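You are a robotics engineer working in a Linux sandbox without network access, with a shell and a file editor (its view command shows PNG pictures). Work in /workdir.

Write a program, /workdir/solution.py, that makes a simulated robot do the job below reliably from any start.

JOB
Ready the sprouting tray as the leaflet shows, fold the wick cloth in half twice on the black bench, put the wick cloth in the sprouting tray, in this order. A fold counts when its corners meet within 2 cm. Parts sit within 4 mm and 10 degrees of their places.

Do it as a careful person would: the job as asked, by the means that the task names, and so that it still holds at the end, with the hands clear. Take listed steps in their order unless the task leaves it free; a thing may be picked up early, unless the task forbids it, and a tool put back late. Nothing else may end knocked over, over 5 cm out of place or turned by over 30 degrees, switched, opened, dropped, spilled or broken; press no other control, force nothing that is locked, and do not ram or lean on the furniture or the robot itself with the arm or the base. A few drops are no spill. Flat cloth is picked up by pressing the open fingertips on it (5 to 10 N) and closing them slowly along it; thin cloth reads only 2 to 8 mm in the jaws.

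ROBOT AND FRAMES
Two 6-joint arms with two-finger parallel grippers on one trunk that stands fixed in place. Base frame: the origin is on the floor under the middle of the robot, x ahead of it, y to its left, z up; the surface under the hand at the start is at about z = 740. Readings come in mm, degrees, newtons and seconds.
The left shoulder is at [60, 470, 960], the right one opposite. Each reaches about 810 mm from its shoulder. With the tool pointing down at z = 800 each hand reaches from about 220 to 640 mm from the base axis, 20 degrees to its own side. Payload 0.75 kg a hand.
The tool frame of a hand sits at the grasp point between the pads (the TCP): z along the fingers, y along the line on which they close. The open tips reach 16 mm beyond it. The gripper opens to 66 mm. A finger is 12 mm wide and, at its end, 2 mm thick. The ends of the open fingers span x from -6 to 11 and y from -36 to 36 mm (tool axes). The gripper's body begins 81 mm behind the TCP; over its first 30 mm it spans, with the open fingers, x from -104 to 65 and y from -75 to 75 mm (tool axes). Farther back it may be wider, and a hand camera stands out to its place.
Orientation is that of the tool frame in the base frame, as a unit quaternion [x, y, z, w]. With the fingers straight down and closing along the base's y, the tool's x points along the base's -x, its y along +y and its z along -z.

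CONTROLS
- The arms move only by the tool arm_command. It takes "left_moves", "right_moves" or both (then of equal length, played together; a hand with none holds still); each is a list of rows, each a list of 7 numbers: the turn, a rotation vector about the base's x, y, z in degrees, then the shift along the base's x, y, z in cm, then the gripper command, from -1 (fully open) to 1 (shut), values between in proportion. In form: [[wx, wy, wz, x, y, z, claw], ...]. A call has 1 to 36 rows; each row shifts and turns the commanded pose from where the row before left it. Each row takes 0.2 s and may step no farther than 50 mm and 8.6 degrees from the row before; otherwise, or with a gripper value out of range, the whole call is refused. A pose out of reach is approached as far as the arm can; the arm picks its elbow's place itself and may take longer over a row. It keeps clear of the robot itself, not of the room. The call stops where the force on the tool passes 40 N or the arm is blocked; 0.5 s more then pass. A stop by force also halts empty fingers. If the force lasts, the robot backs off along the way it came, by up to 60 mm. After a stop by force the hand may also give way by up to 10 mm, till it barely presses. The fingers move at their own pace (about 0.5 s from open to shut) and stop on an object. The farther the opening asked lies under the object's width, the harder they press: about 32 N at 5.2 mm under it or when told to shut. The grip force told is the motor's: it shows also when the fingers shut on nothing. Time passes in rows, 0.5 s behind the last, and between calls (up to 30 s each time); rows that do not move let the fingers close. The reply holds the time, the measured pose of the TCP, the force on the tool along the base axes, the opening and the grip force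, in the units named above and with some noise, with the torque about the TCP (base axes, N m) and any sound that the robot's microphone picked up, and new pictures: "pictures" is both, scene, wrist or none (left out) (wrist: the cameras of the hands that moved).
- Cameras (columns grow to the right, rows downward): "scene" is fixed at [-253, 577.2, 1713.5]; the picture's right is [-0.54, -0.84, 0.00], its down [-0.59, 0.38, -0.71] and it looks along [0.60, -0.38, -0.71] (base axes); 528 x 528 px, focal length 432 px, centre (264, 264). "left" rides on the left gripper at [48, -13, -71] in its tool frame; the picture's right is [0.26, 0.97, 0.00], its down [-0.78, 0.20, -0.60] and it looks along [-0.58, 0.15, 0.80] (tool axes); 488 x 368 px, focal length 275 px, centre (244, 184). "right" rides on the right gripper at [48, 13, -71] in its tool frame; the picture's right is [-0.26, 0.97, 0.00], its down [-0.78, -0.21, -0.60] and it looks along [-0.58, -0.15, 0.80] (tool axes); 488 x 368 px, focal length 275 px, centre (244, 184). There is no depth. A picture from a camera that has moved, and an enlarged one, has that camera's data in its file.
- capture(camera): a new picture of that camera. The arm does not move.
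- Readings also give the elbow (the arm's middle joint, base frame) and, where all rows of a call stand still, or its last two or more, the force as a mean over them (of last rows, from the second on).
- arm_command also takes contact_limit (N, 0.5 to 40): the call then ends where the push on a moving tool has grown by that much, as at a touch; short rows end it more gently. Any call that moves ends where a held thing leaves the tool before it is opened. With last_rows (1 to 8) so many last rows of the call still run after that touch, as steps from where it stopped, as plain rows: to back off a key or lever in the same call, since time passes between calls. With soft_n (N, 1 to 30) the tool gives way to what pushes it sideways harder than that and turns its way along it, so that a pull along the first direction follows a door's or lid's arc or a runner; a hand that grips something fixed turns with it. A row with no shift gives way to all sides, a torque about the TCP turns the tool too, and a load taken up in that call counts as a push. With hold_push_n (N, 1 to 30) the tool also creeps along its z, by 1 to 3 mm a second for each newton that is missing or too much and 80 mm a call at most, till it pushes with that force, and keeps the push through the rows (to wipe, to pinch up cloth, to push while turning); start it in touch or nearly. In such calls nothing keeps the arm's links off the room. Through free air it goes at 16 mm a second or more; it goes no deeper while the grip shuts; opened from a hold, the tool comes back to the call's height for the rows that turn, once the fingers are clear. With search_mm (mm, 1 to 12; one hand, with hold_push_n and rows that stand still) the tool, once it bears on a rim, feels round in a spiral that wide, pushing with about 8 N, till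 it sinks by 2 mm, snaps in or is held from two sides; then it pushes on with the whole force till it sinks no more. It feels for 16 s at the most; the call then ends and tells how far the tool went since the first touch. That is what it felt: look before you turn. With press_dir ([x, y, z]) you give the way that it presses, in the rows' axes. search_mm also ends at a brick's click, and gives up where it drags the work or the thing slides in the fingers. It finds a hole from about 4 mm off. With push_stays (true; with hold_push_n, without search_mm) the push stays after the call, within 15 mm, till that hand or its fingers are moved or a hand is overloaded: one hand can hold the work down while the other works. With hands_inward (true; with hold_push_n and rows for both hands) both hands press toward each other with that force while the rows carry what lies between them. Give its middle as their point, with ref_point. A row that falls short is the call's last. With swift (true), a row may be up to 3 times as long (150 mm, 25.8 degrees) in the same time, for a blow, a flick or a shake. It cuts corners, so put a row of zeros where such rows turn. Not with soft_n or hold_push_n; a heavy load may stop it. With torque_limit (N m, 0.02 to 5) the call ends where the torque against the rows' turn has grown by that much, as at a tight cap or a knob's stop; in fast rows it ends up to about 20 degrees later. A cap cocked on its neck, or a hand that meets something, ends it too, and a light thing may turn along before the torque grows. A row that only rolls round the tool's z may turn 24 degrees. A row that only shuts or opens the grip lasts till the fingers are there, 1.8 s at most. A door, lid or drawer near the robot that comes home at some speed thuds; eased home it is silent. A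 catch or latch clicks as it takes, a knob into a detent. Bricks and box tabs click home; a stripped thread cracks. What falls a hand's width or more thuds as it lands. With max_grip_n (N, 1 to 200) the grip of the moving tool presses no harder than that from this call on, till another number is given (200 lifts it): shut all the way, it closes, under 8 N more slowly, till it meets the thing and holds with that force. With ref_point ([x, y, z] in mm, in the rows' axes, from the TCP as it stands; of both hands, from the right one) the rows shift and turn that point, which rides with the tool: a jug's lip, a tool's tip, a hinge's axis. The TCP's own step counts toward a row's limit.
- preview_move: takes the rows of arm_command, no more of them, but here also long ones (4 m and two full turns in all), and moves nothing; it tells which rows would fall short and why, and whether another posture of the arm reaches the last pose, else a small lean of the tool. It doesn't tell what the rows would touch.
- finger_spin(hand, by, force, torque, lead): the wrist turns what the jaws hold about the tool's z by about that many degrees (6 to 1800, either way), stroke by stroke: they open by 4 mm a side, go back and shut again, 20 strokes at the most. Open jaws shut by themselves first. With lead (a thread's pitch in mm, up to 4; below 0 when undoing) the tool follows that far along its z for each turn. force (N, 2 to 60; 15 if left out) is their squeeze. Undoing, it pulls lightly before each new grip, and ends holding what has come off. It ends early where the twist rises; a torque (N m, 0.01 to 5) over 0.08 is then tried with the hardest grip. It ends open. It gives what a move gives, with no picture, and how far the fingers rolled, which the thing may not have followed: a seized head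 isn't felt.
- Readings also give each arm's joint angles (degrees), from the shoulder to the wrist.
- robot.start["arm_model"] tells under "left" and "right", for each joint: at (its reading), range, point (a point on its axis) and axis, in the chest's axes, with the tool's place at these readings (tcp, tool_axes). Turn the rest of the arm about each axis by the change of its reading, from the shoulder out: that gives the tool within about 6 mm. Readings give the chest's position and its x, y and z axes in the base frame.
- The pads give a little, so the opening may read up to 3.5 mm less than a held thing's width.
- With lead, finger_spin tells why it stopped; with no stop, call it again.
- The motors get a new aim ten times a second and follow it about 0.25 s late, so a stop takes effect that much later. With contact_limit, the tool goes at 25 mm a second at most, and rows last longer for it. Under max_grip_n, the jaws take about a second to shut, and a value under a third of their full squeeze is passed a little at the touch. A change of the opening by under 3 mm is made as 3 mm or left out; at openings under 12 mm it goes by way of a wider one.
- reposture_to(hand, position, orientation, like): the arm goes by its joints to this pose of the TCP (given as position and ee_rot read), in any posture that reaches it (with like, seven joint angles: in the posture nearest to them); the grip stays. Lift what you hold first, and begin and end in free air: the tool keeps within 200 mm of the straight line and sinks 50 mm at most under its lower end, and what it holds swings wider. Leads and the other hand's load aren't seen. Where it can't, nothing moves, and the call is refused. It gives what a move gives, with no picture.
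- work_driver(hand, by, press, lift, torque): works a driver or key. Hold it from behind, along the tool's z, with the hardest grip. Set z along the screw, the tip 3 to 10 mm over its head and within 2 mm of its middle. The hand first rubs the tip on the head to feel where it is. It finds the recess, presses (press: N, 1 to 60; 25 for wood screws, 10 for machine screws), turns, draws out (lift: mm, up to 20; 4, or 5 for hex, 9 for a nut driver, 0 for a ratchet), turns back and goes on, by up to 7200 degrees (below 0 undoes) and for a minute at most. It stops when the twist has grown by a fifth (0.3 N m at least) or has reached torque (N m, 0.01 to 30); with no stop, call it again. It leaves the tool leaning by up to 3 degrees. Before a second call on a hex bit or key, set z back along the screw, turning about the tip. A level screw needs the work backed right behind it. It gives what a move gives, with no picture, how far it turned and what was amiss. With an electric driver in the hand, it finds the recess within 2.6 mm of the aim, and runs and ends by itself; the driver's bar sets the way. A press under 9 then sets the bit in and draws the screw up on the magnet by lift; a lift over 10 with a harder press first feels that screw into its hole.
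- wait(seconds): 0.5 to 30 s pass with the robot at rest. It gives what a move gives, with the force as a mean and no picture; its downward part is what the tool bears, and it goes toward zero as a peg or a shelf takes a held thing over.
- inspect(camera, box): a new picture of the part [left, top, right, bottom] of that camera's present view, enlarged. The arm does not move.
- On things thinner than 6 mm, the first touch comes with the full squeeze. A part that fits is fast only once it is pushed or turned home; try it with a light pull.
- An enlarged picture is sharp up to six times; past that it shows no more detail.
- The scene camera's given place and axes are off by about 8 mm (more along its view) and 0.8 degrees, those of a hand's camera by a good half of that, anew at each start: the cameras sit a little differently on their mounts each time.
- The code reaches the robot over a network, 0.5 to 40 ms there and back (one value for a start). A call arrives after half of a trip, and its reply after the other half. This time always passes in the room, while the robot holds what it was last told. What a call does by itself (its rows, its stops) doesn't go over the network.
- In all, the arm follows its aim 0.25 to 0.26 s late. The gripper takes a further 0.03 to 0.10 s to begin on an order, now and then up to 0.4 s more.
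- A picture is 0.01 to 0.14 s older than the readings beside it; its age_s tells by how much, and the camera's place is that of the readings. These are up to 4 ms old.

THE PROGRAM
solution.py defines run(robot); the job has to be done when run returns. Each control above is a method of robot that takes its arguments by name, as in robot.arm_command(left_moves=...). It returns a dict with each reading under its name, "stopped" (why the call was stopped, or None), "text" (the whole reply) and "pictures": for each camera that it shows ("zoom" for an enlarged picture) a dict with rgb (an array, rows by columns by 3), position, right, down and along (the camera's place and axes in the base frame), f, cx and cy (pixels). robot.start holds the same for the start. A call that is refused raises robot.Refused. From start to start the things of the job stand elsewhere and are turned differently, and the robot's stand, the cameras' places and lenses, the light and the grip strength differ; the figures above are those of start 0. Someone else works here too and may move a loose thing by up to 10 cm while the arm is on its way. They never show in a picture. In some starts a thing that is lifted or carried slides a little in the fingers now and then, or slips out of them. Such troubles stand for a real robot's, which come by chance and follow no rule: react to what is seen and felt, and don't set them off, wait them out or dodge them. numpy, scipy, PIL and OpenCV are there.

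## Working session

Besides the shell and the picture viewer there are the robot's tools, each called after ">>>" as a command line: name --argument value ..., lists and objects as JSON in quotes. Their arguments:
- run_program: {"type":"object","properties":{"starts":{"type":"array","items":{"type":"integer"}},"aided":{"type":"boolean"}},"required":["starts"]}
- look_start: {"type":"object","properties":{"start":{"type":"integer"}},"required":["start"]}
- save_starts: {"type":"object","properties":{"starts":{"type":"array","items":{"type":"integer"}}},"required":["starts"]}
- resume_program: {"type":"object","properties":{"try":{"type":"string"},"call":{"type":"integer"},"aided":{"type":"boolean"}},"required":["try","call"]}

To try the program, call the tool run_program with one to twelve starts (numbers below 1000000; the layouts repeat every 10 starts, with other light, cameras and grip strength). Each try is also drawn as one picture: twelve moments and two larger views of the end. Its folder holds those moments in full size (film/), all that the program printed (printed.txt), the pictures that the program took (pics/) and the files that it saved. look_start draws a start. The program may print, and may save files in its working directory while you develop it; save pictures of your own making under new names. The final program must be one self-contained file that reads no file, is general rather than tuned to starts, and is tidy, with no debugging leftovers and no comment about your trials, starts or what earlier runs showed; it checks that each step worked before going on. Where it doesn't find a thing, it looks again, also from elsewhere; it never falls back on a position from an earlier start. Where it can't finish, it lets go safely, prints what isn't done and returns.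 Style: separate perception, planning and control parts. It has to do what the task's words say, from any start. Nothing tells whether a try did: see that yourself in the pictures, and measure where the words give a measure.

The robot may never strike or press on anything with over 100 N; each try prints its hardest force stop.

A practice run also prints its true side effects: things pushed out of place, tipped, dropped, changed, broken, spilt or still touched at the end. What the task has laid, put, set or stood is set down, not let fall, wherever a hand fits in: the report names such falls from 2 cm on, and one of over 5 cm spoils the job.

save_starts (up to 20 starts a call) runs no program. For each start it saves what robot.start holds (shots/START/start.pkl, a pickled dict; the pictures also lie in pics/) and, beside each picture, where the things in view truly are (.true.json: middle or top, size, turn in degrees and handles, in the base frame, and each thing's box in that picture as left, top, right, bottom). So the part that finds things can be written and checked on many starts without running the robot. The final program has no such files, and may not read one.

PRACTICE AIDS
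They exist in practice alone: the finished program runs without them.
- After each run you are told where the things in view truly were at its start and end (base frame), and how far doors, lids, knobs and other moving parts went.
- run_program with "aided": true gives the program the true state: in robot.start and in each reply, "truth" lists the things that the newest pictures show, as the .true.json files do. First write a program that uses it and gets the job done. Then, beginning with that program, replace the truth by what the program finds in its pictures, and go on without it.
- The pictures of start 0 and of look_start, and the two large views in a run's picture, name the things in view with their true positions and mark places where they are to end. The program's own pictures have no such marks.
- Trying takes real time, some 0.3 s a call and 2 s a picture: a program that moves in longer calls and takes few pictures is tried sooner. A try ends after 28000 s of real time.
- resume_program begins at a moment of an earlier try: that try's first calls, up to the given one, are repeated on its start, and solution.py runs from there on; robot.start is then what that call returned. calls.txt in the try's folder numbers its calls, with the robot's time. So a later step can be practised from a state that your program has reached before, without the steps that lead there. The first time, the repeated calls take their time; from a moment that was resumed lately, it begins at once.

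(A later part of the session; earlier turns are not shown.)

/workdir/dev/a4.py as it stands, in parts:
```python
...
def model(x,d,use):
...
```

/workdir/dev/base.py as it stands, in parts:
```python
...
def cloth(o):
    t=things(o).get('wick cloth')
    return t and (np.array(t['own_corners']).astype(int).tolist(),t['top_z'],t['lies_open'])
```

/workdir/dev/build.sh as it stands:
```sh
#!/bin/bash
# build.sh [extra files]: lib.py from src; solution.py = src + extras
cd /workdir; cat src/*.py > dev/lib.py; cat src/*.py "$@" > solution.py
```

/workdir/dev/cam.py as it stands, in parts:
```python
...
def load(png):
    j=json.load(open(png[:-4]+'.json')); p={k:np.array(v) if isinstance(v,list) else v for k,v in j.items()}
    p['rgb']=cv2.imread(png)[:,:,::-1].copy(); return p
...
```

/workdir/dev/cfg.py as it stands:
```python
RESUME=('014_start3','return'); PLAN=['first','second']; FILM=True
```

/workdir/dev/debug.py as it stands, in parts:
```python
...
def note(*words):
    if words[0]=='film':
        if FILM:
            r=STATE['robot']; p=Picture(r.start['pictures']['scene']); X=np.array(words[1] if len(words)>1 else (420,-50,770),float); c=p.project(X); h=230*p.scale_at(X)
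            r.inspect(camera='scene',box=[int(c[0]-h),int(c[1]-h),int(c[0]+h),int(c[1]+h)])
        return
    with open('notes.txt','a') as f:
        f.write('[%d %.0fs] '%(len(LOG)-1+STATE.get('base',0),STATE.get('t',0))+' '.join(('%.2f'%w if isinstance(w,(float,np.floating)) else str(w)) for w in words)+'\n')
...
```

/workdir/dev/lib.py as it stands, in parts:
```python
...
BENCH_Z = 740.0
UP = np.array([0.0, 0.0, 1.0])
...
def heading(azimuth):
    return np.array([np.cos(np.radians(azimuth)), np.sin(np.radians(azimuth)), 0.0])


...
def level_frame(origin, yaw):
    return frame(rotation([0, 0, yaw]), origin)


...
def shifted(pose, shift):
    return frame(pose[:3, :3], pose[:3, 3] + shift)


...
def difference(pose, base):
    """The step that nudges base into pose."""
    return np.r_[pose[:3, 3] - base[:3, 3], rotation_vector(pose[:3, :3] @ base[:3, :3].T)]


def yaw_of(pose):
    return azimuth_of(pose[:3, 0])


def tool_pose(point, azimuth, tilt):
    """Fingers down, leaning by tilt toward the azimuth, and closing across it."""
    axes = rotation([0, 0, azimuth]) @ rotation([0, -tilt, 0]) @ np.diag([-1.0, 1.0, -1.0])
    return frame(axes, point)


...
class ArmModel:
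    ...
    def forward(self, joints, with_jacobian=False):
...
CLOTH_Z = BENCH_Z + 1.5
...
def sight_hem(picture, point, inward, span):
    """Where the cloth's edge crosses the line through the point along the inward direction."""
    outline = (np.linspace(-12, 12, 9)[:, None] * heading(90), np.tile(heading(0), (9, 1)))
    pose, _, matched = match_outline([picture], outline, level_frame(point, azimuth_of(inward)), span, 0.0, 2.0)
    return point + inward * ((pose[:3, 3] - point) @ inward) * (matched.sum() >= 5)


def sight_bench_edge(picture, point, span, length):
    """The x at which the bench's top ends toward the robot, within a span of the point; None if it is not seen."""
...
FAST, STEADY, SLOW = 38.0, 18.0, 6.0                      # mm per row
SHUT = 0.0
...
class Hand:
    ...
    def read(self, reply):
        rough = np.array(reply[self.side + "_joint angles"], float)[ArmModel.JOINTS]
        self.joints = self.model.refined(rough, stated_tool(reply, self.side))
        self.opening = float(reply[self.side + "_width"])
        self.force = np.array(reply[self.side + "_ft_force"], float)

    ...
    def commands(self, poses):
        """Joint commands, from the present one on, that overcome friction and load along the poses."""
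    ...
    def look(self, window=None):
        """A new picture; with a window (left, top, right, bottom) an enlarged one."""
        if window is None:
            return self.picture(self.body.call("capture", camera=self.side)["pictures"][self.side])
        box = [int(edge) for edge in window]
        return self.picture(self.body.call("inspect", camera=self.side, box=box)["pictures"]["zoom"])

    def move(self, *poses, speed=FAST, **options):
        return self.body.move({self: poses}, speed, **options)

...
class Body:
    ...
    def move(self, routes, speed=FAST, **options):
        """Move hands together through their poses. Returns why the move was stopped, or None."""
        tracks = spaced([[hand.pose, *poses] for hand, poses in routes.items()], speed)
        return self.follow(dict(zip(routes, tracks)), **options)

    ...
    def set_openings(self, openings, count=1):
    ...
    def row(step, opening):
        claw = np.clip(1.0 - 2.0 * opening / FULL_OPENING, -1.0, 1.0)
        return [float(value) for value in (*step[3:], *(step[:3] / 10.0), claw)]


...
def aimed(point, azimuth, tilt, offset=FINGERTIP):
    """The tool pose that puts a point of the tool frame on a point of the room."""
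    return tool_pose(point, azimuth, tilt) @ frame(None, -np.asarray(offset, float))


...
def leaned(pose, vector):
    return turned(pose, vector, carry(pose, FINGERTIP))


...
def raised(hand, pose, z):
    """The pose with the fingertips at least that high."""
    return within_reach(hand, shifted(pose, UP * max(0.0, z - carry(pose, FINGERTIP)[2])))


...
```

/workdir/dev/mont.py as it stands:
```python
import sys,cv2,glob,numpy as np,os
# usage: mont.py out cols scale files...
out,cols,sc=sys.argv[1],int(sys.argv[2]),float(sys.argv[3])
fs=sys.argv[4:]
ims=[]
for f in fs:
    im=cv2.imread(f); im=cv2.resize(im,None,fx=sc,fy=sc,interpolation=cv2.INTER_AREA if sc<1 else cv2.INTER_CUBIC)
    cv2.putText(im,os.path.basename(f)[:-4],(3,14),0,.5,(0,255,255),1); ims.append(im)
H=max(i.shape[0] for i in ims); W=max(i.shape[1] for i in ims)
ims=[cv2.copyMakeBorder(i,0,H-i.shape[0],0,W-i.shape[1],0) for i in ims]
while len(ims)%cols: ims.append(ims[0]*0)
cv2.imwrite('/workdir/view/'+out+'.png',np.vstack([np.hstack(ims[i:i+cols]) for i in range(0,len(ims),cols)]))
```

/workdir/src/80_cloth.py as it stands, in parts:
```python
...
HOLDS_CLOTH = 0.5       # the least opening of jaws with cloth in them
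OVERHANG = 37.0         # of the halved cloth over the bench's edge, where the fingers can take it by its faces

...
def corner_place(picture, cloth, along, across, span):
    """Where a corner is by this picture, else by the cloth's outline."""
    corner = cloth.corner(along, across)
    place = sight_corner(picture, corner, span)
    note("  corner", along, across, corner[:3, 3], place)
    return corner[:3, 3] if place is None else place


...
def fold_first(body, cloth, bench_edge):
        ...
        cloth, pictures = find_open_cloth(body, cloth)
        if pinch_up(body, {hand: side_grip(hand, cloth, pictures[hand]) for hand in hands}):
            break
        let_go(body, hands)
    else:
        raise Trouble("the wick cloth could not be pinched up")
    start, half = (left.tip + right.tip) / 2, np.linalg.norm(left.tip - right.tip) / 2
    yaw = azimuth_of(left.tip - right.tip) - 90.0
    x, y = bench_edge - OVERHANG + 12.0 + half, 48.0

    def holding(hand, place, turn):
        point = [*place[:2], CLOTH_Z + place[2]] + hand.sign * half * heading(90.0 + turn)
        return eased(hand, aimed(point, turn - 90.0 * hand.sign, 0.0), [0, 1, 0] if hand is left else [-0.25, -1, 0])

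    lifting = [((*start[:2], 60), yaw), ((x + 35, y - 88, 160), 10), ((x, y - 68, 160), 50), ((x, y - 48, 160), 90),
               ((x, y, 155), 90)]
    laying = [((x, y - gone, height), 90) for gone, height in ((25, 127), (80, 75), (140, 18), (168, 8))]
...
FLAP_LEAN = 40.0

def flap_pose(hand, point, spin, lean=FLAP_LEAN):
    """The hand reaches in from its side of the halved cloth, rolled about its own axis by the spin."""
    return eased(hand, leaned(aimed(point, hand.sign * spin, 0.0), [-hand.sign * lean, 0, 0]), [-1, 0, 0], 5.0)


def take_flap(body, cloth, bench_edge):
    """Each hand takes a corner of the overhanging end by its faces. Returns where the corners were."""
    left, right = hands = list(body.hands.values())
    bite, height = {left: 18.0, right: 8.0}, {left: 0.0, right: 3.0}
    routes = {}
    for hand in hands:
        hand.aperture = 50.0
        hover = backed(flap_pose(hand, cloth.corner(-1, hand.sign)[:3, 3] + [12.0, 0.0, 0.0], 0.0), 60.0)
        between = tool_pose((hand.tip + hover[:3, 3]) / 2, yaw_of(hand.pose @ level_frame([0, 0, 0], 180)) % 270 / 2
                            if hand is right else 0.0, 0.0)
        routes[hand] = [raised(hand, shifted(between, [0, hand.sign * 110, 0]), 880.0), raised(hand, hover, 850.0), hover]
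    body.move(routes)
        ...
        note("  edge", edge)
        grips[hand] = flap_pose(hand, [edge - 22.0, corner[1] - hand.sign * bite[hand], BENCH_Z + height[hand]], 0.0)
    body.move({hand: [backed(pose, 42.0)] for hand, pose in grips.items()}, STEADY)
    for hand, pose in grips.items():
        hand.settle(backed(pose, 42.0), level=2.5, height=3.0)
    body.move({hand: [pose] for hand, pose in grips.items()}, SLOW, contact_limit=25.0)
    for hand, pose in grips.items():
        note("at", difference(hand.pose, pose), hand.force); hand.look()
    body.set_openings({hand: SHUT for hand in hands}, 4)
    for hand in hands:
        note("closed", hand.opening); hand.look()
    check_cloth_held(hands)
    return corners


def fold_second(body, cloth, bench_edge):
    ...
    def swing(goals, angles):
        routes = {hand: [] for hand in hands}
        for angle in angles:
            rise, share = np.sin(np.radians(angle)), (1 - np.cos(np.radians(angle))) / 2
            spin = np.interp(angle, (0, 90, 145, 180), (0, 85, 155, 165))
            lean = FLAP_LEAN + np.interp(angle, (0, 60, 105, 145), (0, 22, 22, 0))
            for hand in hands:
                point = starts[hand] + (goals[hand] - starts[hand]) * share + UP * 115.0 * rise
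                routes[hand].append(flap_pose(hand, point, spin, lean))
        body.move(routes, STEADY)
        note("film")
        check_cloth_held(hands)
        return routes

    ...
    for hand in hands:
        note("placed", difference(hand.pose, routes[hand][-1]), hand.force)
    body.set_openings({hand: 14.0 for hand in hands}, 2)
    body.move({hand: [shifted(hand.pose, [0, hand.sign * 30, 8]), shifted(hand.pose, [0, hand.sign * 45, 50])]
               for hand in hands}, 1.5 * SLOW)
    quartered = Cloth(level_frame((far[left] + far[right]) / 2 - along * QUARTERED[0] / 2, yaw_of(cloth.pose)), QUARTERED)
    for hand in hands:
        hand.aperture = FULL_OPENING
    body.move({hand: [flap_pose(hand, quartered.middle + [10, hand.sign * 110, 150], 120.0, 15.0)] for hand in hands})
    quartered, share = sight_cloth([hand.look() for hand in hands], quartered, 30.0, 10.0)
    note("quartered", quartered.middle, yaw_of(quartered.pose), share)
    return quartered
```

View /workdir/view/a.png

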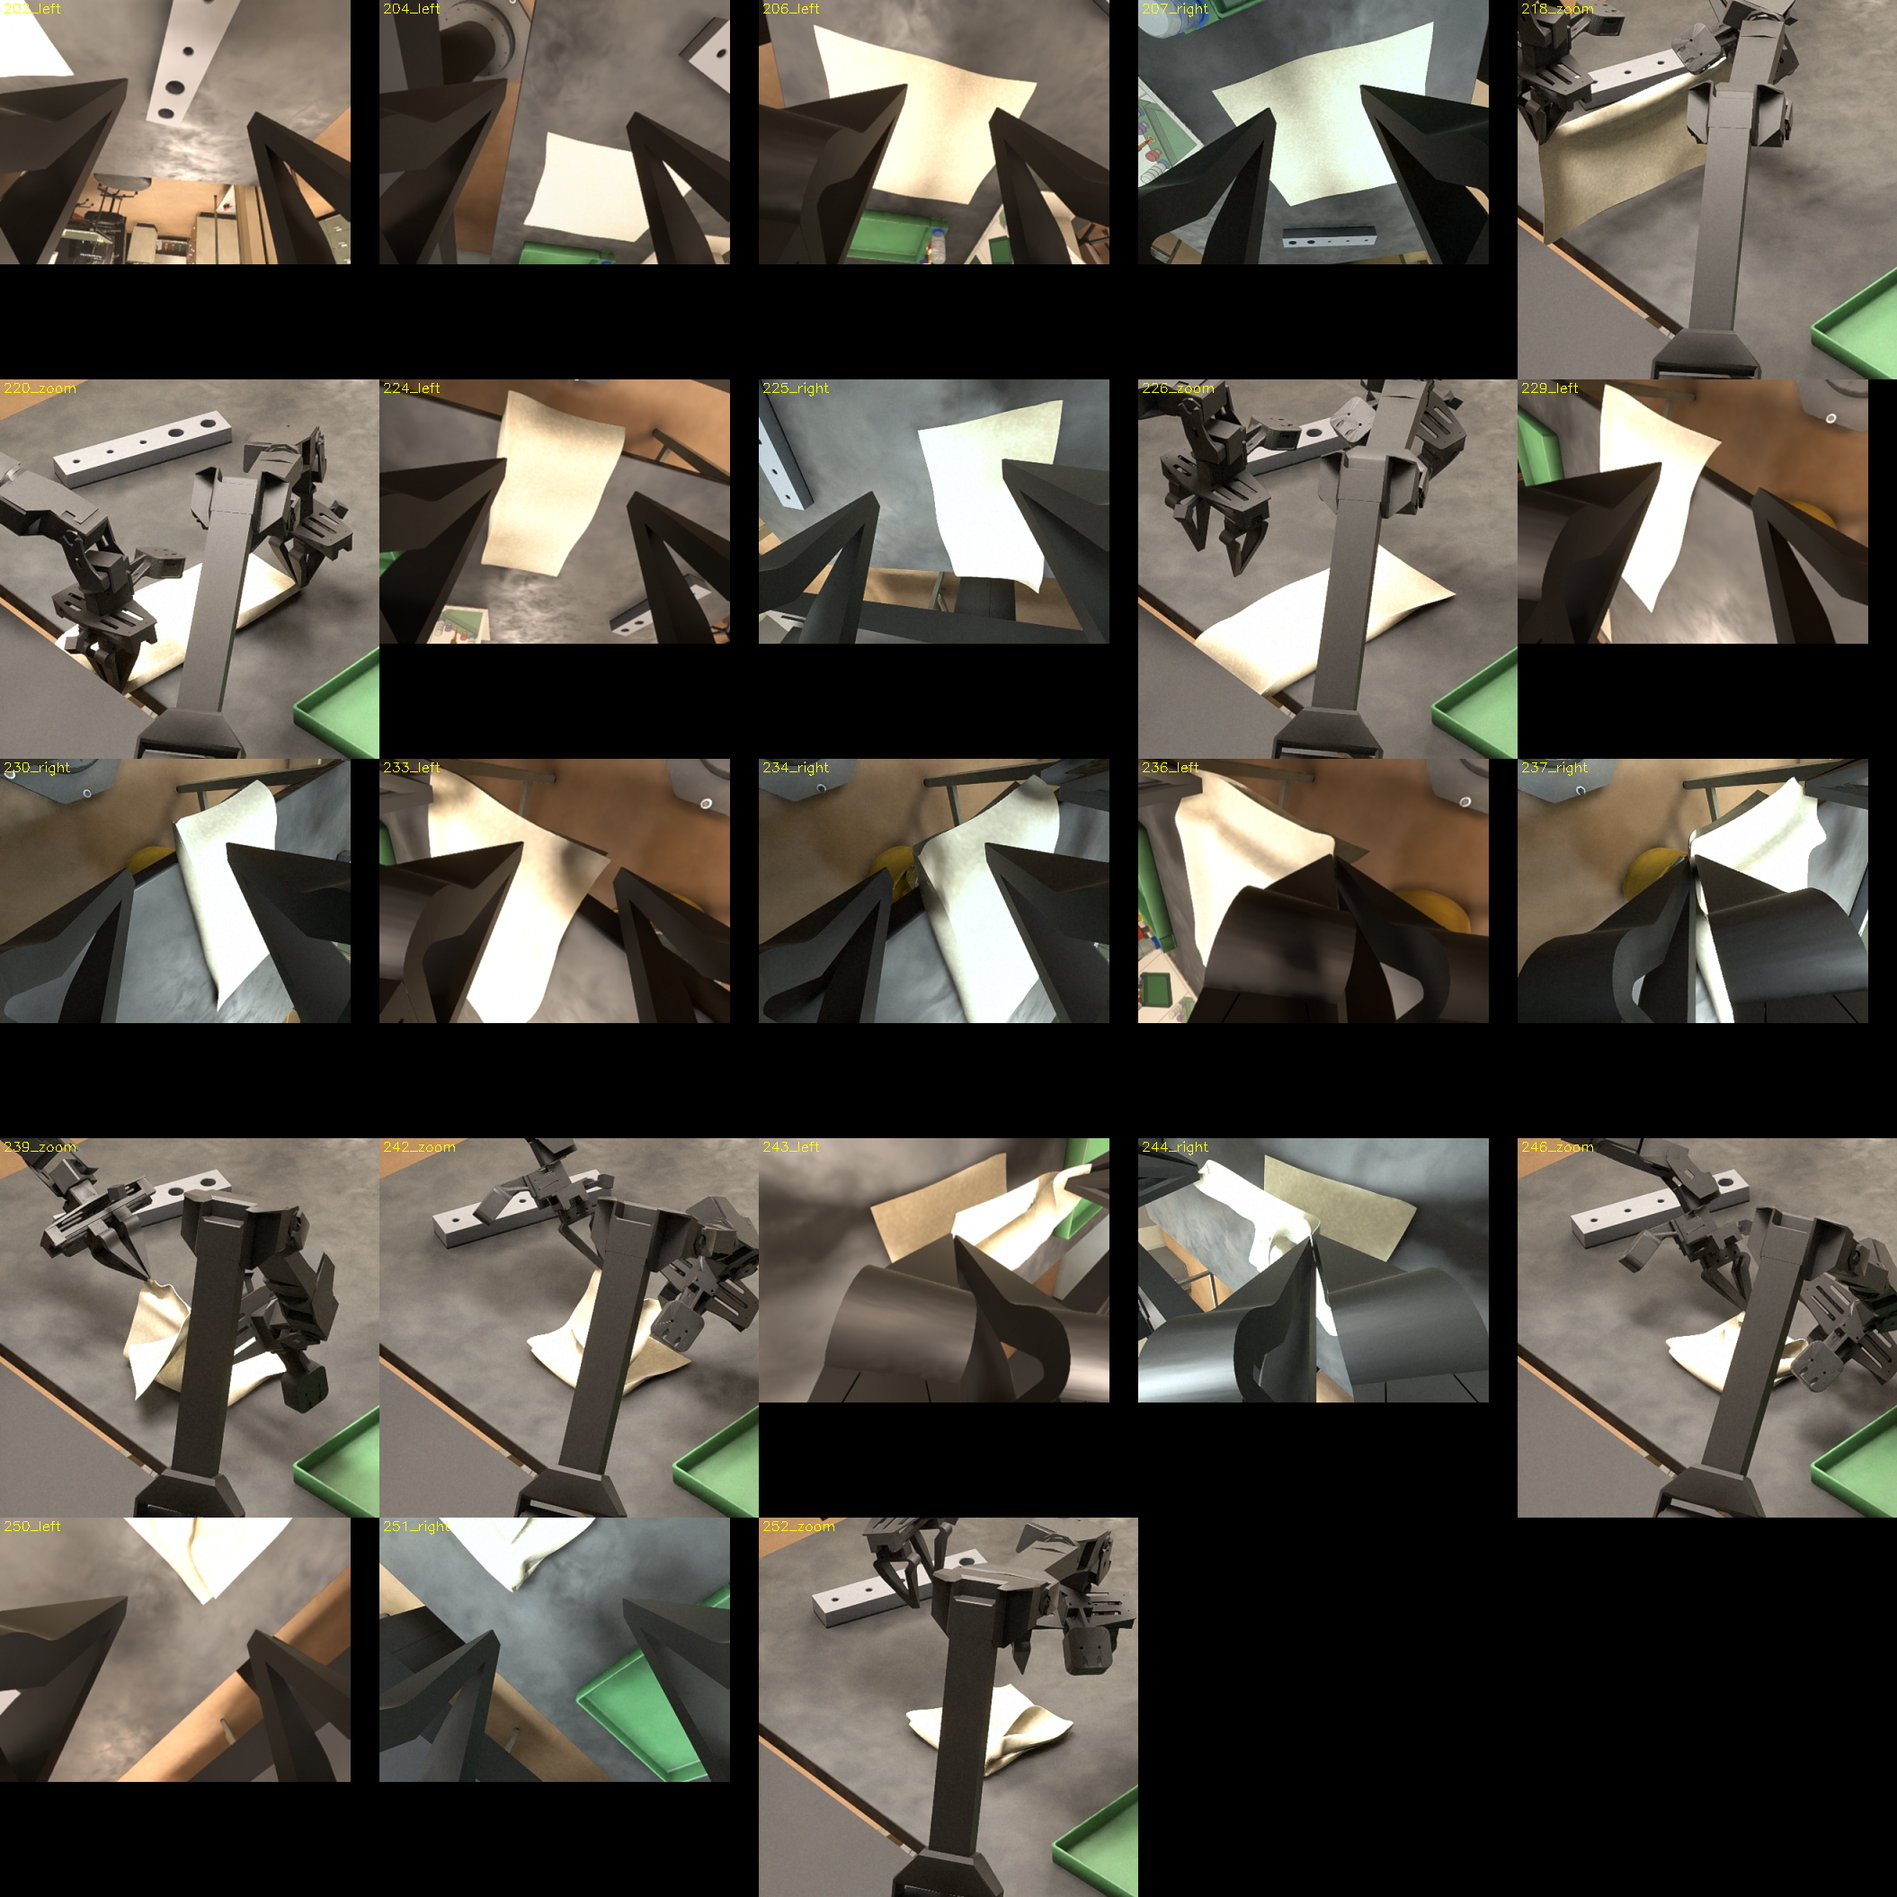

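```bash
cd /workdir; python3 - <<'E'
p='src/80_cloth.py'; s=open(p).read()
s=s.replace("OVERHANG = 37.0 ","OVERHANG = 26.0 ")
s=s.replace("x, y = bench_edge - OVERHANG + 12.0 + half, 48.0","x, y = bench_edge - OVERHANG + 15.0 + half, 48.0")
s=s.replace('''def flap_pose(hand, point, spin, lean=FLAP_LEAN):''','''def flap_pose(hand, point, spin, lean=FLAP_LEAN, tilt=0.0):''')
s=s.replace("leaned(aimed(point, hand.sign * spin, 0.0), [-hand","leaned(aimed(point, hand.sign * spin, tilt), [-hand")
a=s.index("    bite, height = {left"); b=s.index("    body.set_openings({hand: SHUT for hand in hands}, 4)")
s=s[:a]+'''    bite, height = {left: 24.0, right: 16.0}, {left: 0.0, right: 3.0}
    routes = {}
    for hand in hands:
        hand.aperture = 50.0
        hover = flap_pose(hand, cloth.corner(-1, hand.sign)[:3, 3] + [12.0, hand.sign * 30.0, 45.0], 0.0, 45.0, 5.0)
        between = tool_pose((hand.tip + hover[:3, 3]) / 2, yaw_of(hand.pose @ level_frame([0, 0, 0], 180)) % 270 / 2
                            if hand is right else 0.0, 0.0)
        routes[hand] = [raised(hand, shifted(between, [0, hand.sign * 110, 0]), 880.0), raised(hand, hover, 850.0), hover]
    body.move(routes)
    corners, grips = {}, {}
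    for hand in hands:
        picture = hand.look()
        corner = corner_place(picture, cloth, -1, hand.sign, 22.0)
        edge = sight_bench_edge(picture, [bench_edge + 3.0, corner[1] + hand.sign * 25.0], 12.0, 36.0) or bench_edge
        side = sight_hem(picture, np.array([edge + 18.0, corner[1], CLOTH_Z]), heading(-90.0 * hand.sign), 16.0)
        note("  edge", edge, side)
        corners[hand] = np.r_[corner[0], side[1:]]
        point = [edge - 12.0, side[1] - hand.sign * bite[hand], BENCH_Z + height[hand]]
        grips[hand] = flap_pose(hand, point, 0.0, 55.0, 20.0)
    beside = {hand: shifted(pose, [-6.0, hand.sign * 36.0, 4.0]) for hand, pose in grips.items()}
    body.move({hand: [shifted(pose, UP * 30), pose] for hand, pose in beside.items()}, 1.5 * SLOW)
    for hand, pose in beside.items():
        note("beside", difference(hand.pose, pose), hand.force)
    body.move({hand: [shifted(pose, [-3.0, hand.sign * 20.0, 0.0]), pose] for hand, pose in grips.items()}, SLOW)
    for hand, pose in grips.items():
        note("at", difference(hand.pose, pose), hand.force); hand.look()
'''+s[b:]
s=s.replace('''            lean = FLAP_LEAN + np.interp(angle, (0, 60, 105, 145), (0, 22, 22, 0))
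''','''            lean = np.interp(angle, (0, 60, 105, 145), (55, 62, 62, FLAP_LEAN))
            tilt = np.interp(angle, (0, 90), (20, 0))
''').replace("flap_pose(hand, point, spin, lean))","flap_pose(hand, point, spin, lean, tilt))")
s=s.replace("quartered.middle + [10, hand.sign * 110, 150], 120.0, 15.0)","quartered.middle + [40, hand.sign * 80, 130], 150.0, 30.0)")
open(p,'w').write(s)
E
dev/build.sh dev/debug.py dev/cfg.py; python3 -c "import solution"
```

```text
(no output)
```

>>> resume_program --try "014_start3" --call 169 --aided true

```text
start 3: the program ran to its end; ended at 292 s after 32 calls; force stops 0; side effects: none; picture: runs/051_start3/film.png
truly, at the start (base frame, mm): sprouting tray middle [488.0, -394.0, 753.0], turned -87.0 degrees; drip feeder middle [664.0, 218.0, 789.0], turned -105.0 degrees; dial thermometer middle [479.0, 269.0, 769.0], turned -105.0 degrees; name stake middle [571.0, 244.0, 774.0], turned -105.0 degrees; moisture meter middle [525.0, 256.0, 769.0], turned -105.0 degrees; drip feeder middle [618.0, 231.0, 789.0], turned -105.0 degrees; wick cloth middle [486.0, -56.0, 740.0], its own corners [[325.0, 97.0, 741.0], [333.0, -206.0, 741.0], [637.0, -203.0, 741.0], [629.0, 99.0, 741.0]], 100% lying open; black bench top [615.0, -95.0, 740.0], turned -90.0 degrees; sprouting tray top [466.0, -395.0, 744.0], turned -87.0 degrees
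truly, at the end (base frame, mm): sprouting tray middle [486.0, -394.0, 753.0], turned -87.0 degrees; drip feeder middle [591.0, -296.0, 789.0], turned -86.0 degrees; dial thermometer middle [593.0, -342.0, 769.0], turned -86.0 degrees; name stake middle [596.0, -388.0, 774.0], turned -87.0 degrees; moisture meter middle [598.0, -434.0, 769.0], turned -88.0 degrees; drip feeder middle [601.0, -479.0, 789.0], turned -87.0 degrees; wick cloth middle [393.0, -60.0, 741.0], its own corners [[238.0, 15.0, 735.0], [540.0, 7.0, 741.0], [547.0, 7.0, 741.0], [246.0, 18.0, 738.0]], 52% lying open; black bench top [615.0, -95.0, 740.0], turned -90.0 degrees; sprouting tray top [465.0, -395.0, 744.0], turned -87.0 degrees; socket block middle [570.0, 246.0, 753.0], turned -105.0 degrees
Traceback (most recent call last):
  File "solution.py", line 1715, in run
    steps[name]() if name in steps else globals()[name](job)
    ~~~~~~~~~~~^^
  File "solution.py", line 1634, in fold_again
    self.cloth = fold_second(self.body, self.cloth, self.bench_edge)
                 ~~~~~~~~~~~^^^^^^^^^^^^^^^^^^^^^^^^^^^^^^^^^^^^^^^^
  File "solution.py", line 1550, in fold_second
    corners = take_flap(body, cloth, bench_edge)
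  File "solution.py", line 1543, in take_flap
    check_cloth_held(hands)
    ~~~~~~~~~~~~~~~~^^^^^^^
  File "solution.py", line 1392, in check_cloth_held
    raise Dropped("the wick cloth slipped out of the fingers")
<run_path>.Dropped: the wick cloth slipped out of the fingers
```

```bash
cd /workdir; cat runs/051_start3/notes.txt runs/051_start3/printed.txt | cut -c1-170; python3 dev/mont.py a 5 0.8 $(ls runs/051_start3/pics/*.png | grep -v scene | tail -20)
```

```text
[169 0s] == first
[171 238s]    TRUE [[322,93,741],[333,-206,741],[637,-202,741],[626,100,741]] top 743 open 1.00 spread 432
[171 238s] bench edge 270.00
[174 242s] cloth [482.8 -55.6 741.5] 2.21 1.00
[174 242s]   corner -1 1.00 [325.   90.4 741.5] [324.6  89.9 741.5]
[174 242s]   corner 1 1.00 [628.8 102.2 741.5] [628.7 105.1 741.5]
[174 242s]   hem [476.7  96.  741.5]
[174 242s]   corner -1 -1.00 [ 336.8 -213.4  741.5] [ 334.1 -201.8  741.5]
[174 242s]   corner 1 -1.00 [ 640.6 -201.6  741.5] [ 637.8 -198.   741.5]
[174 242s]   hem [ 486.  -205.7  741.5]
[180 259s] pinched left [-1.4 -1.9 -1.7  0.1 -0.2 -0.2] 5.60 [-4.2  3.9 10.4]
[180 259s] pinched right [-0.5 -0.5 -1.4 -0.3 -0.   0.2] 2.00 [ 2.7  0.5 12.7]
[183 269s]    TRUE [[238,47,760],[541,44,751],[549,46,759],[248,52,766]] top 910 open 0.12 spread 311
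[185 273s]    TRUE [[237,11,734],[540,8,741],[546,7,742],[245,14,736]] top 764 open 0.51 spread 309
[189 278s]    TRUE [[238,15,735],[540,7,741],[547,7,741],[246,18,738]] top 755 open 0.52 spread 309
[190 278s] halved [393.7 -52.6 741.5] -3.00 0.99
[191 278s] == done first 
[191 278s] == second
[193 286s]   corner -1 1.00 [245.7  28.3 741.5] [240.5  20.  741.5]
[193 286s]   edge 268.50 [286.5  22.9 741.5]
[194 286s]   corner -1 -1.00 [ 238.1 -117.5  741.5] [ 241.  -119.7  741.5]
[194 286s]   edge 264.50 [ 282.5 -122.6  741.5]
[195 290s]    text: left hand out of reach, approached as far as the arm can: row 13 (row 13: the arm would meet the robot's body; short by 4.0 mm and 1.0 degrees)
[195 290s] beside [ 2.7 12.5 36.8  4.3  3.9 -4.8] [ 1.  -1.3  3.1]
[195 290s] beside [ 2.4 -2.5 39.  -4.6  3.8  3.7] [ 1.7 -0.3  3.4]
[196 290s]    text: left hand out of reach, approached as far as the arm can: row 2 (row 2: the arm would meet the robot's body; short by 5.0 mm and 1.0 degrees)
[196 290s]    text: right hand out of reach, approached as far as the arm can: row 2 (row 2: the arm would meet the robot's body; short by 4.0 mm and 1.0 degrees)
[196 290s] at [-3.8 48.4 40.6  4.3  4.  -4.7] [ 0.3 -0.7  2.5]
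[197 290s] at [ -3.8 -38.6  42.8  -4.6   3.8   3.7] [2.2 0.8 3.3]
[199 292s] closed 0.00
[200 292s] closed 0.00
Traceback (most recent call last):
  File "solution.py", line 1715, in run
    steps[name]() if name in steps else globals()[name](job)
    ~~~~~~~~~~~^^
  File "solution.py", line 1634, in fold_again
    self.cloth = fold_second(self.body, self.cloth, self.bench_edge)
                 ~~~~~~~~~~~^^^^^^^^^^^^^^^^^^^^^^^^^^^^^^^^^^^^^^^^
  File "solution.py", line 1550, in fold_second
    corners = take_flap(body, cloth, bench_edge)
  File "solution.py", line 1543, in take_flap
    check_cloth_held(hands)
    ~~~~~~~~~~~~~~~~^^^^^^^
  File "solution.py", line 1392, in check_cloth_held
    raise Dropped("the wick cloth slipped out of the fingers")
<run_path>.Dropped: the wick cloth slipped out of the fingers
```

View /workdir/view/a.png

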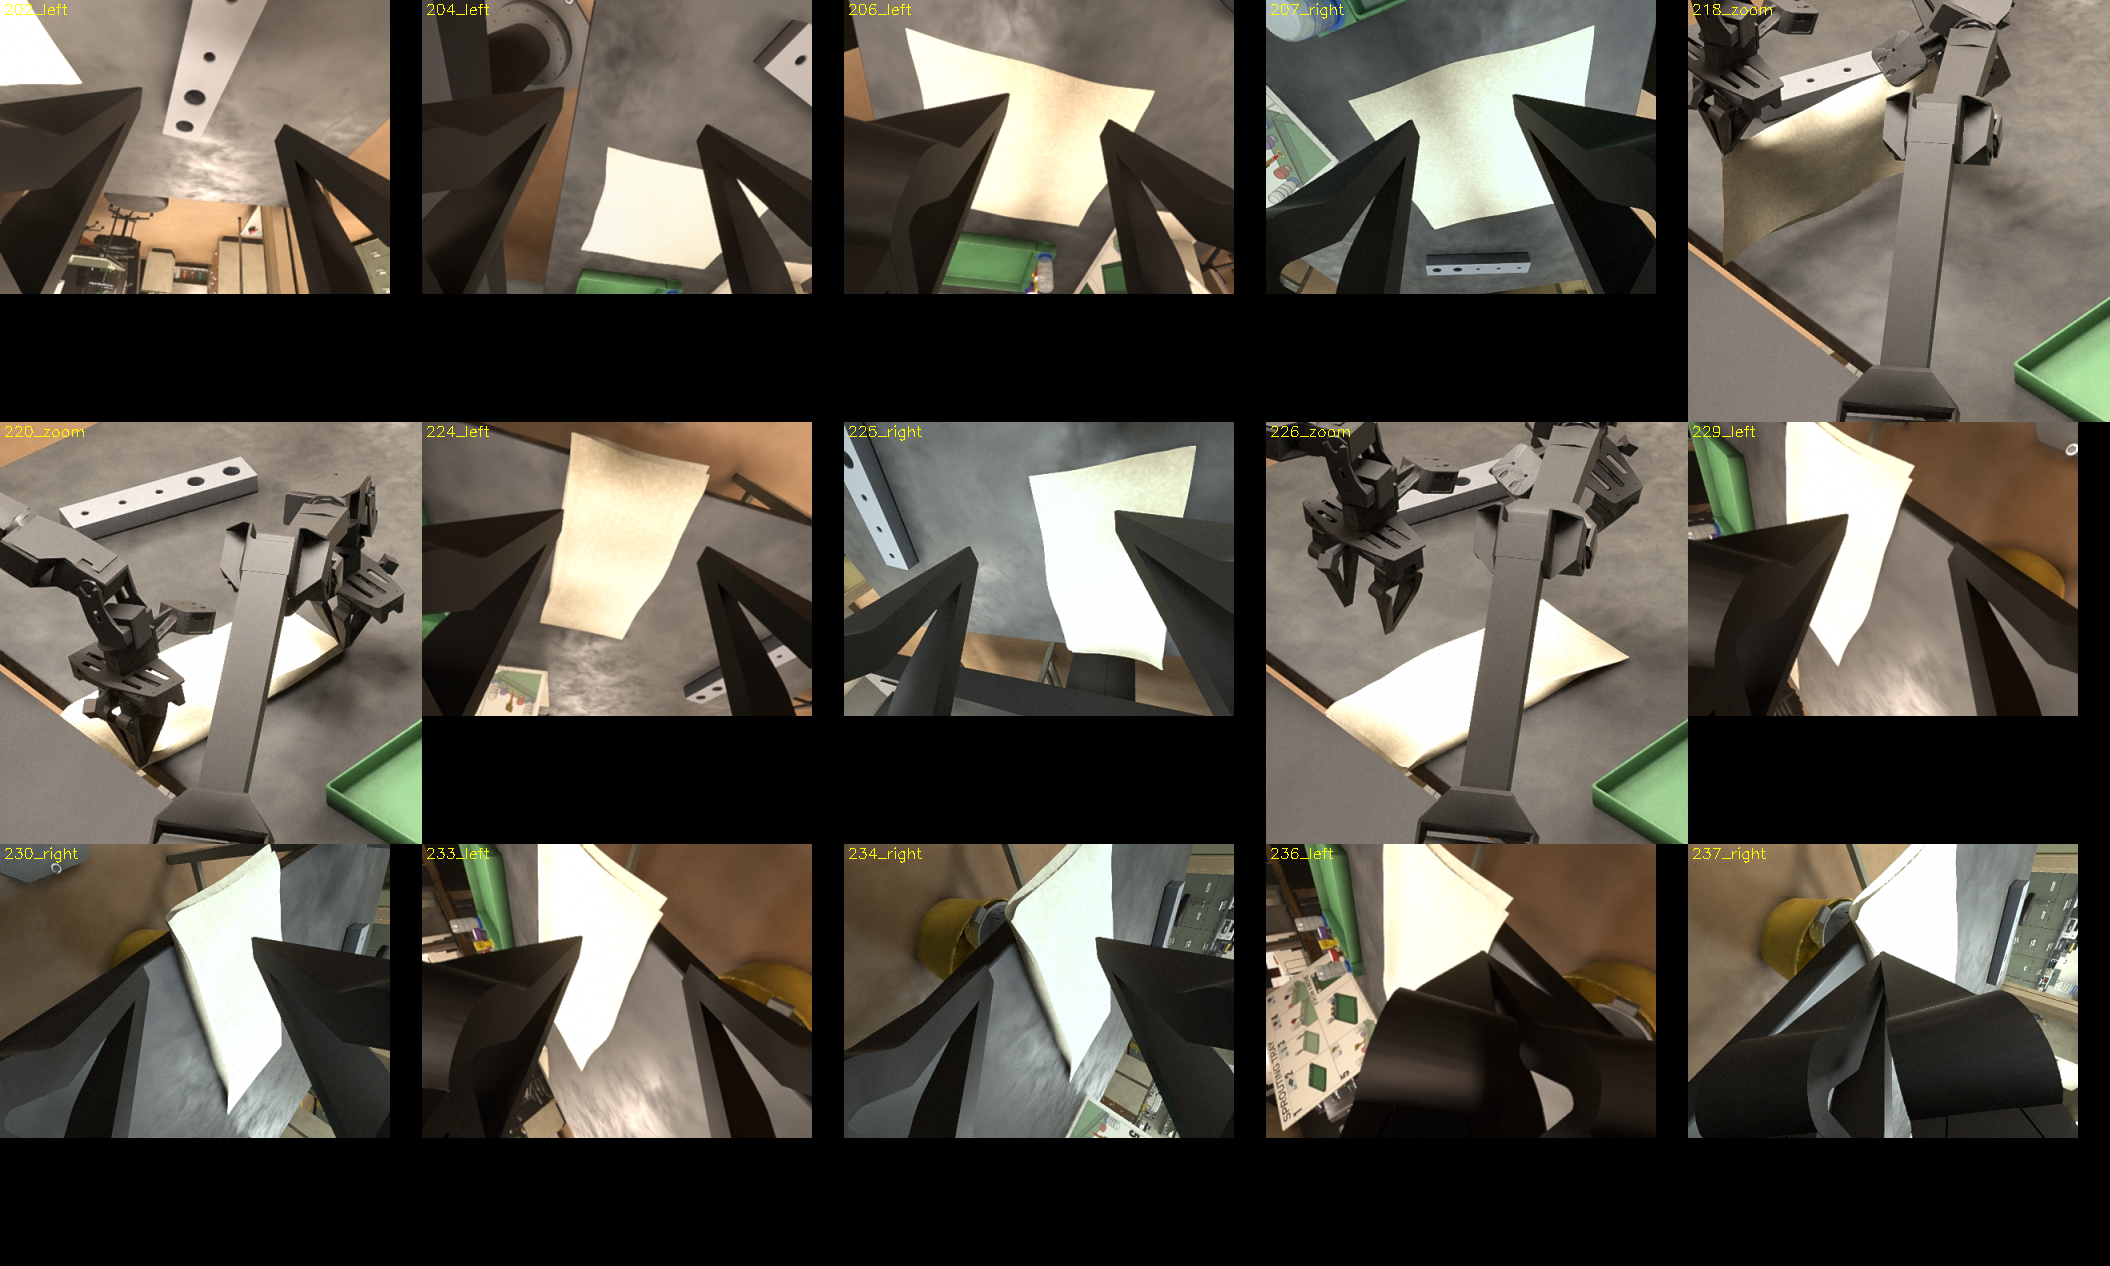

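```bash
cd /workdir; cat > dev/c7.py <<'E'

def preview(h,poses):
    cm=h.commands(poses); aims=[h.model.forward(j) for j in cm]
    rows=[h.body.row(difference(b,a),50) for a,b in zip(aims,aims[1:])]
    return h.body.robot.preview_move(**{h.side+'_moves':rows})['text']
def probe(job):
    h=job.left
    for x in (256,246):
      for tilt in (0,7,14,20):
        out=[]
        for lean in (35,40,45,50,55,62):
            route=[flap_pose(h,[x,60,800],0,lean,tilt),flap_pose(h,[x,35,738],0,lean,tilt)]
            s=h.slack.copy(); t=preview(h,route); h.slack=s
            i=t.find('short by'); out.append('ok' if i<0 else t[i+9:i+15])
        note(x,tilt,out)
    note(t)
E
echo "RESUME=('051_start3','first'); PLAN=['probe']; FILM=False" > dev/cfg.py; dev/build.sh dev/debug.py dev/c7.py dev/cfg.py
```

```text
(no output)
```

>>> resume_program --try "051_start3" --call 191 --aided true

```text
start 3: the program ran to its end; ended at 281 s after 48 calls; force stops 0; side effects: none; picture: runs/052_start3/film.png
truly, at the start (base frame, mm): sprouting tray middle [488.0, -394.0, 753.0], turned -87.0 degrees; drip feeder middle [664.0, 218.0, 789.0], turned -105.0 degrees; dial thermometer middle [479.0, 269.0, 769.0], turned -105.0 degrees; name stake middle [571.0, 244.0, 774.0], turned -105.0 degrees; moisture meter middle [525.0, 256.0, 769.0], turned -105.0 degrees; drip feeder middle [618.0, 231.0, 789.0], turned -105.0 degrees; wick cloth middle [486.0, -56.0, 740.0], its own corners [[325.0, 97.0, 741.0], [333.0, -206.0, 741.0], [637.0, -203.0, 741.0], [629.0, 99.0, 741.0]], 100% lying open; black bench top [615.0, -95.0, 740.0], turned -90.0 degrees; sprouting tray top [466.0, -395.0, 744.0], turned -87.0 degrees
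truly, at the end (base frame, mm): sprouting tray middle [486.0, -394.0, 753.0], turned -87.0 degrees; drip feeder middle [591.0, -296.0, 789.0], turned -86.0 degrees; dial thermometer middle [593.0, -342.0, 769.0], turned -86.0 degrees; name stake middle [596.0, -388.0, 774.0], turned -87.0 degrees; moisture meter middle [598.0, -434.0, 769.0], turned -88.0 degrees; drip feeder middle [601.0, -479.0, 789.0], turned -87.0 degrees; wick cloth middle [393.0, -60.0, 741.0], its own corners [[238.0, 15.0, 735.0], [540.0, 7.0, 741.0], [547.0, 7.0, 741.0], [246.0, 18.0, 738.0]], 52% lying open; black bench top [615.0, -95.0, 740.0], turned -90.0 degrees; sprouting tray top [465.0, -395.0, 744.0], turned -87.0 degrees; socket block middle [570.0, 246.0, 753.0], turned -105.0 degrees; leaflet middle [820.0, -319.0, 873.0], turned -84.0 degrees
```

```bash
cd /workdir; grep -v text: runs/052_start3/notes.txt | cut -c1-400
```

```text
[191 0s] == probe
[197 0s] 256 0 ['ok', 'ok', 'ok', 'ok', 'ok', 'ok']
[203 0s] 256 7 ['ok', 'ok', 'ok', 'ok', 'ok', 'ok']
[209 0s] 256 14 ['10.0 m', '27.0 m', '35.0 m', '45.0 m', '56.0 m', '64.0 m']
[215 0s] 256 20 ['18.0 m', '27.0 m', '38.0 m', '48.0 m', '56.0 m', '72.0 m']
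[221 0s] 246 0 ['ok', 'ok', 'ok', 'ok', 'ok', 'ok']
[227 0s] 246 7 ['17.0 m', '21.0 m', '25.0 m', '30.0 m', '36.0 m', '45.0 m']
[233 0s] 246 14 ['32.0 m', '27.0 m', '37.0 m', '46.0 m', '56.0 m', '65.0 m']
[239 0s] 246 20 ['18.0 m', '30.0 m', '38.0 m', '49.0 m', '56.0 m', '71.0 m']
[239 0s] left hand would fall short: row 1, 2 (row 1: the arm can't take that pose from this posture; short by 71.0 mm and 25.0 degrees; no clear posture reaches the last pose from here; it does with the tool turned by [-19.0, 3.0, -23.0] degrees about the base axes)
[239 0s] == done probe 
```

```bash
cd /workdir/dev; python3 - <<'E'
import pickle
L=pickle.load(open('../runs/052_start3/log.pkl','rb'))
for i in (1,15): print({k:v for k,v in L[i][2].items() if k!='pictures'})
L=pickle.load(open('../runs/051_start3/log.pkl','rb'))
print(L[26][2]['text'],L[26][2]['stopped'])
print({k:v for k,v in L[26][2].items() if k not in('pictures','text','truth')})
E
```

```text
{'stopped': None, 'text': 'every row is in reach', 'every row is in reach': '', 'truth': [{'name': 'sprouting tray', 'centre': [486.0, -394.0, 753.0], 'size': [220.0, 263.0, 26.0], 'yaw': -87.0, 'tilt': 0, 'foot_top_z': [740.0, 766.0]}, {'name': 'drip feeder', 'centre': [591.0, -296.0, 789.0], 'size': [32.0, 32.0, 86.0], 'yaw': -86.0, 'tilt': 0, 'foot_top_z': [746.0, 832.0]}, {'name': 'dial thermometer', 'centre': [593.0, -342.0, 769.0], 'size': [30.0, 30.0, 46.0], 'yaw': -86.0, 'tilt': 0, 'foot_top_z': [746.0, 792.0]}, {'name': 'name stake', 'centre': [596.0, -388.0, 774.0], 'size': [30.0, 14.0, 56.0], 'yaw': -87.0, 'tilt': 0, 'foot_top_z': [746.0, 802.0]}, {'name': 'moisture meter', 'centre': [598.0, -434.0, 769.0], 'size': [30.0, 30.0, 46.0], 'yaw': -88.0, 'tilt': 0, 'foot_top_z': [746.0, 792.0]}, {'name': 'drip feeder', 'centre':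 [601.0, -479.0, 789.0], 'size': [32.0, 32.0, 86.0], 'yaw': -87.0, 'tilt': 0, 'foot_top_z': [746.0, 832.0]}, {'name': 'wick cloth', 'centre': [393.0, -60.0, 741.0], 'corners': [[244.0, -128.0, 751.0], [542.0, -143.0, 743.0], [547.0, 7.0, 741.0], [238.0, 15.0, 735.0]], 'top_z': 755.0, 'own_corners': [[238.0, 15.0, 735.0], [540.0, 7.0, 741.0], [547.0, 7.0, 741.0], [246.0, 18.0, 738.0]], 'lies_open': 0.52}, {'name': 'black bench', 'top': [615.0, -95.0, 740.0], 'size': [1090.0, 680.0], 'yaw': -90.0}, {'name': 'sprouting tray', 'top': [465.0, -395.0, 744.0], 'size': [210.0, 210.0], 'yaw': -87.0}, {'name': 'socket block', 'centre': [570.0, 246.0, 753.0], 'size': [48.0, 240.0, 26.0], 'yaw': -105.0, 'tilt': 0, 'foot_top_z': [740.0, 766.0]}, {'name': 'leaflet', 'centre': [820.0, -319.0, 873.0], 'size': [420.0, 193.0, 265.0], 'yaw': -84.0, 'tilt': 0, 'foot_top_z': [740.0, 1005.0]}]}
{'stopped': None, 'text': "left hand would fall short: row 1, 2 (row 1: the arm can't take that pose from this posture; short by 35.0 mm and 10.0 degrees; no clear posture reaches the last pose from here; it does with the tool turned by [-10.0, 6.0, -10.0] degrees about the base axes)", 'left hand would fall short': "row 1, 2 (row 1: the arm can't take that pose from this posture; short by 35.0 mm and 10.0 degrees; no clear posture reaches the last pose from here; it does with the tool turned by [-10.0, 6.0, -10.0] degrees about the base axes)", 'truth': [{'name': 'sprouting tray', 'centre': [486.0, -394.0, 753.0], 'size': [220.0, 263.0, 26.0], 'yaw': -87.0, 'tilt': 0, 'foot_top_z': [740.0, 766.0]}, {'name': 'drip feeder', 'centre': [591.0, -296.0, 789.0], 'size': [32.0, 32.0, 86.0], 'yaw': -86.0, 'tilt': 0, 'foot_top_z': [746.0, 832.0]}, {'name': 'dial thermometer', 'centre': [593.0, -342.0, 769.0], 'size':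 [30.0, 30.0, 46.0], 'yaw': -86.0, 'tilt': 0, 'foot_top_z': [746.0, 792.0]}, {'name': 'name stake', 'centre': [596.0, -388.0, 774.0], 'size': [30.0, 14.0, 56.0], 'yaw': -87.0, 'tilt': 0, 'foot_top_z': [746.0, 802.0]}, {'name': 'moisture meter', 'centre': [598.0, -434.0, 769.0], 'size': [30.0, 30.0, 46.0], 'yaw': -88.0, 'tilt': 0, 'foot_top_z': [746.0, 792.0]}, {'name': 'drip feeder', 'centre': [601.0, -479.0, 789.0], 'size': [32.0, 32.0, 86.0], 'yaw': -87.0, 'tilt': 0, 'foot_top_z': [746.0, 832.0]}, {'name': 'wick cloth', 'centre': [393.0, -60.0, 741.0], 'corners': [[244.0, -128.0, 751.0], [542.0, -143.0, 743.0], [547.0, 7.0, 741.0], [238.0, 15.0, 735.0]], 'top_z': 755.0, 'own_corners': [[238.0, 15.0, 735.0], [540.0, 7.0, 741.0], [547.0, 7.0, 741.0], [246.0, 18.0, 738.0]], 'lies_open': 0.52}, {'name': 'black bench', 'top': [615.0, -95.0, 740.0], 'size': [1090.0, 680.0], 'yaw': -90.0}, {'name': 'sprouting tray', 'top': [465.0, -395.0, 744.0], 'size': [210.0, 210.0], 'yaw': -87.0}, {'name': 'socket block', 'centre': [570.0, 246.0, 753.0], 'size': [48.0, 240.0, 26.0], 'yaw': -105.0, 'tilt': 0, 'foot_top_z': [740.0, 766.0]}, {'name': 'leaflet', 'centre': [820.0, -319.0, 873.0], 'size': [420.0, 193.0, 265.0], 'yaw': -84.0, 'tilt': 0, 'foot_top_z': [740.0, 1005.0]}]}
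time_s: 289.5
left_position: [252.6, 58.9, 790.9]
left_ee_rot: [-0.048, 0.896, -0.426, 0.115]
left_ft_force: [1.0, -1.3, 3.1]
left_wrist_torque: [0.14, 0.12, 0.07]
left_width: 50.0
left_gripper_force: 0.0
left_joint angles: [61.2, 28.5, 0.0, 131.6, 164.4, 33.1, -95.4]
left_elbow: [154.1, 299.1, 1194.9]
left hand out of reach, approached as far as the arm can: row 13 (row 13: the arm would meet the robot's body; short by 4.0 mm and 1.0 degrees)
right_position: [246.0, -152.7, 798.2]
right_ee_rot: [0.022, 0.894, 0.429, 0.126]
right_ft_force: [1.7, -0.3, 3.4]
right_wrist_torque: [-0.12, 0.09, 0.01]
right_width: 50.0
right_gripper_force: 0.1
right_joint angles: [50.4, 22.3, 0.0, 149.0, 155.1, 45.1, -100.4]
right_elbow: [168.0, -340.2, 1215.1]
left joints allow a turn about the tool's z of: [0.0, -30.0]
right joints allow a turn about the tool's z of: [20.0, 0.0]
chest position: [-0.0, 0.0, 959.9]
chest axes: [[1.0, 0.0, 0.0], [0.0, 1.0, 0.0], [0.0, 0.0, 1.0]] None
{'stopped': None, 'time_s': 289.5, 'left_position': [252.6, 58.9, 790.9], 'left_ee_rot': [-0.048, 0.896, -0.426, 0.115], 'left_ft_force': [1.0, -1.3, 3.1], 'left_wrist_torque': [0.14, 0.12, 0.07], 'left_width': 50.0, 'left_gripper_force': 0.0, 'left_joint angles': [61.2, 28.5, 0.0, 131.6, 164.4, 33.1, -95.4], 'left_elbow': [154.1, 299.1, 1194.9], 'left hand out of reach, approached as far as the arm can': "row 13 (row 13: the arm would meet the robot's body; short by 4.0 mm and 1.0 degrees)", 'right_position': [246.0, -152.7, 798.2], 'right_ee_rot': [0.022, 0.894, 0.429, 0.126], 'right_ft_force': [1.7, -0.3, 3.4], 'right_wrist_torque': [-0.12, 0.09, 0.01], 'right_width': 50.0, 'right_gripper_force': 0.1, 'right_joint angles': [50.4, 22.3, 0.0, 149.0, 155.1, 45.1, -100.4], 'right_elbow': [168.0, -340.2, 1215.1], "left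 joints allow a turn about the tool's z of": [0.0, -30.0], "right joints allow a turn about the tool's z of": [20.0, 0.0], 'chest position': [-0.0, 0.0, 959.9], 'chest axes': [[1.0, 0.0, 0.0], [0.0, 1.0, 0.0], [0.0, 0.0, 1.0]]}
```

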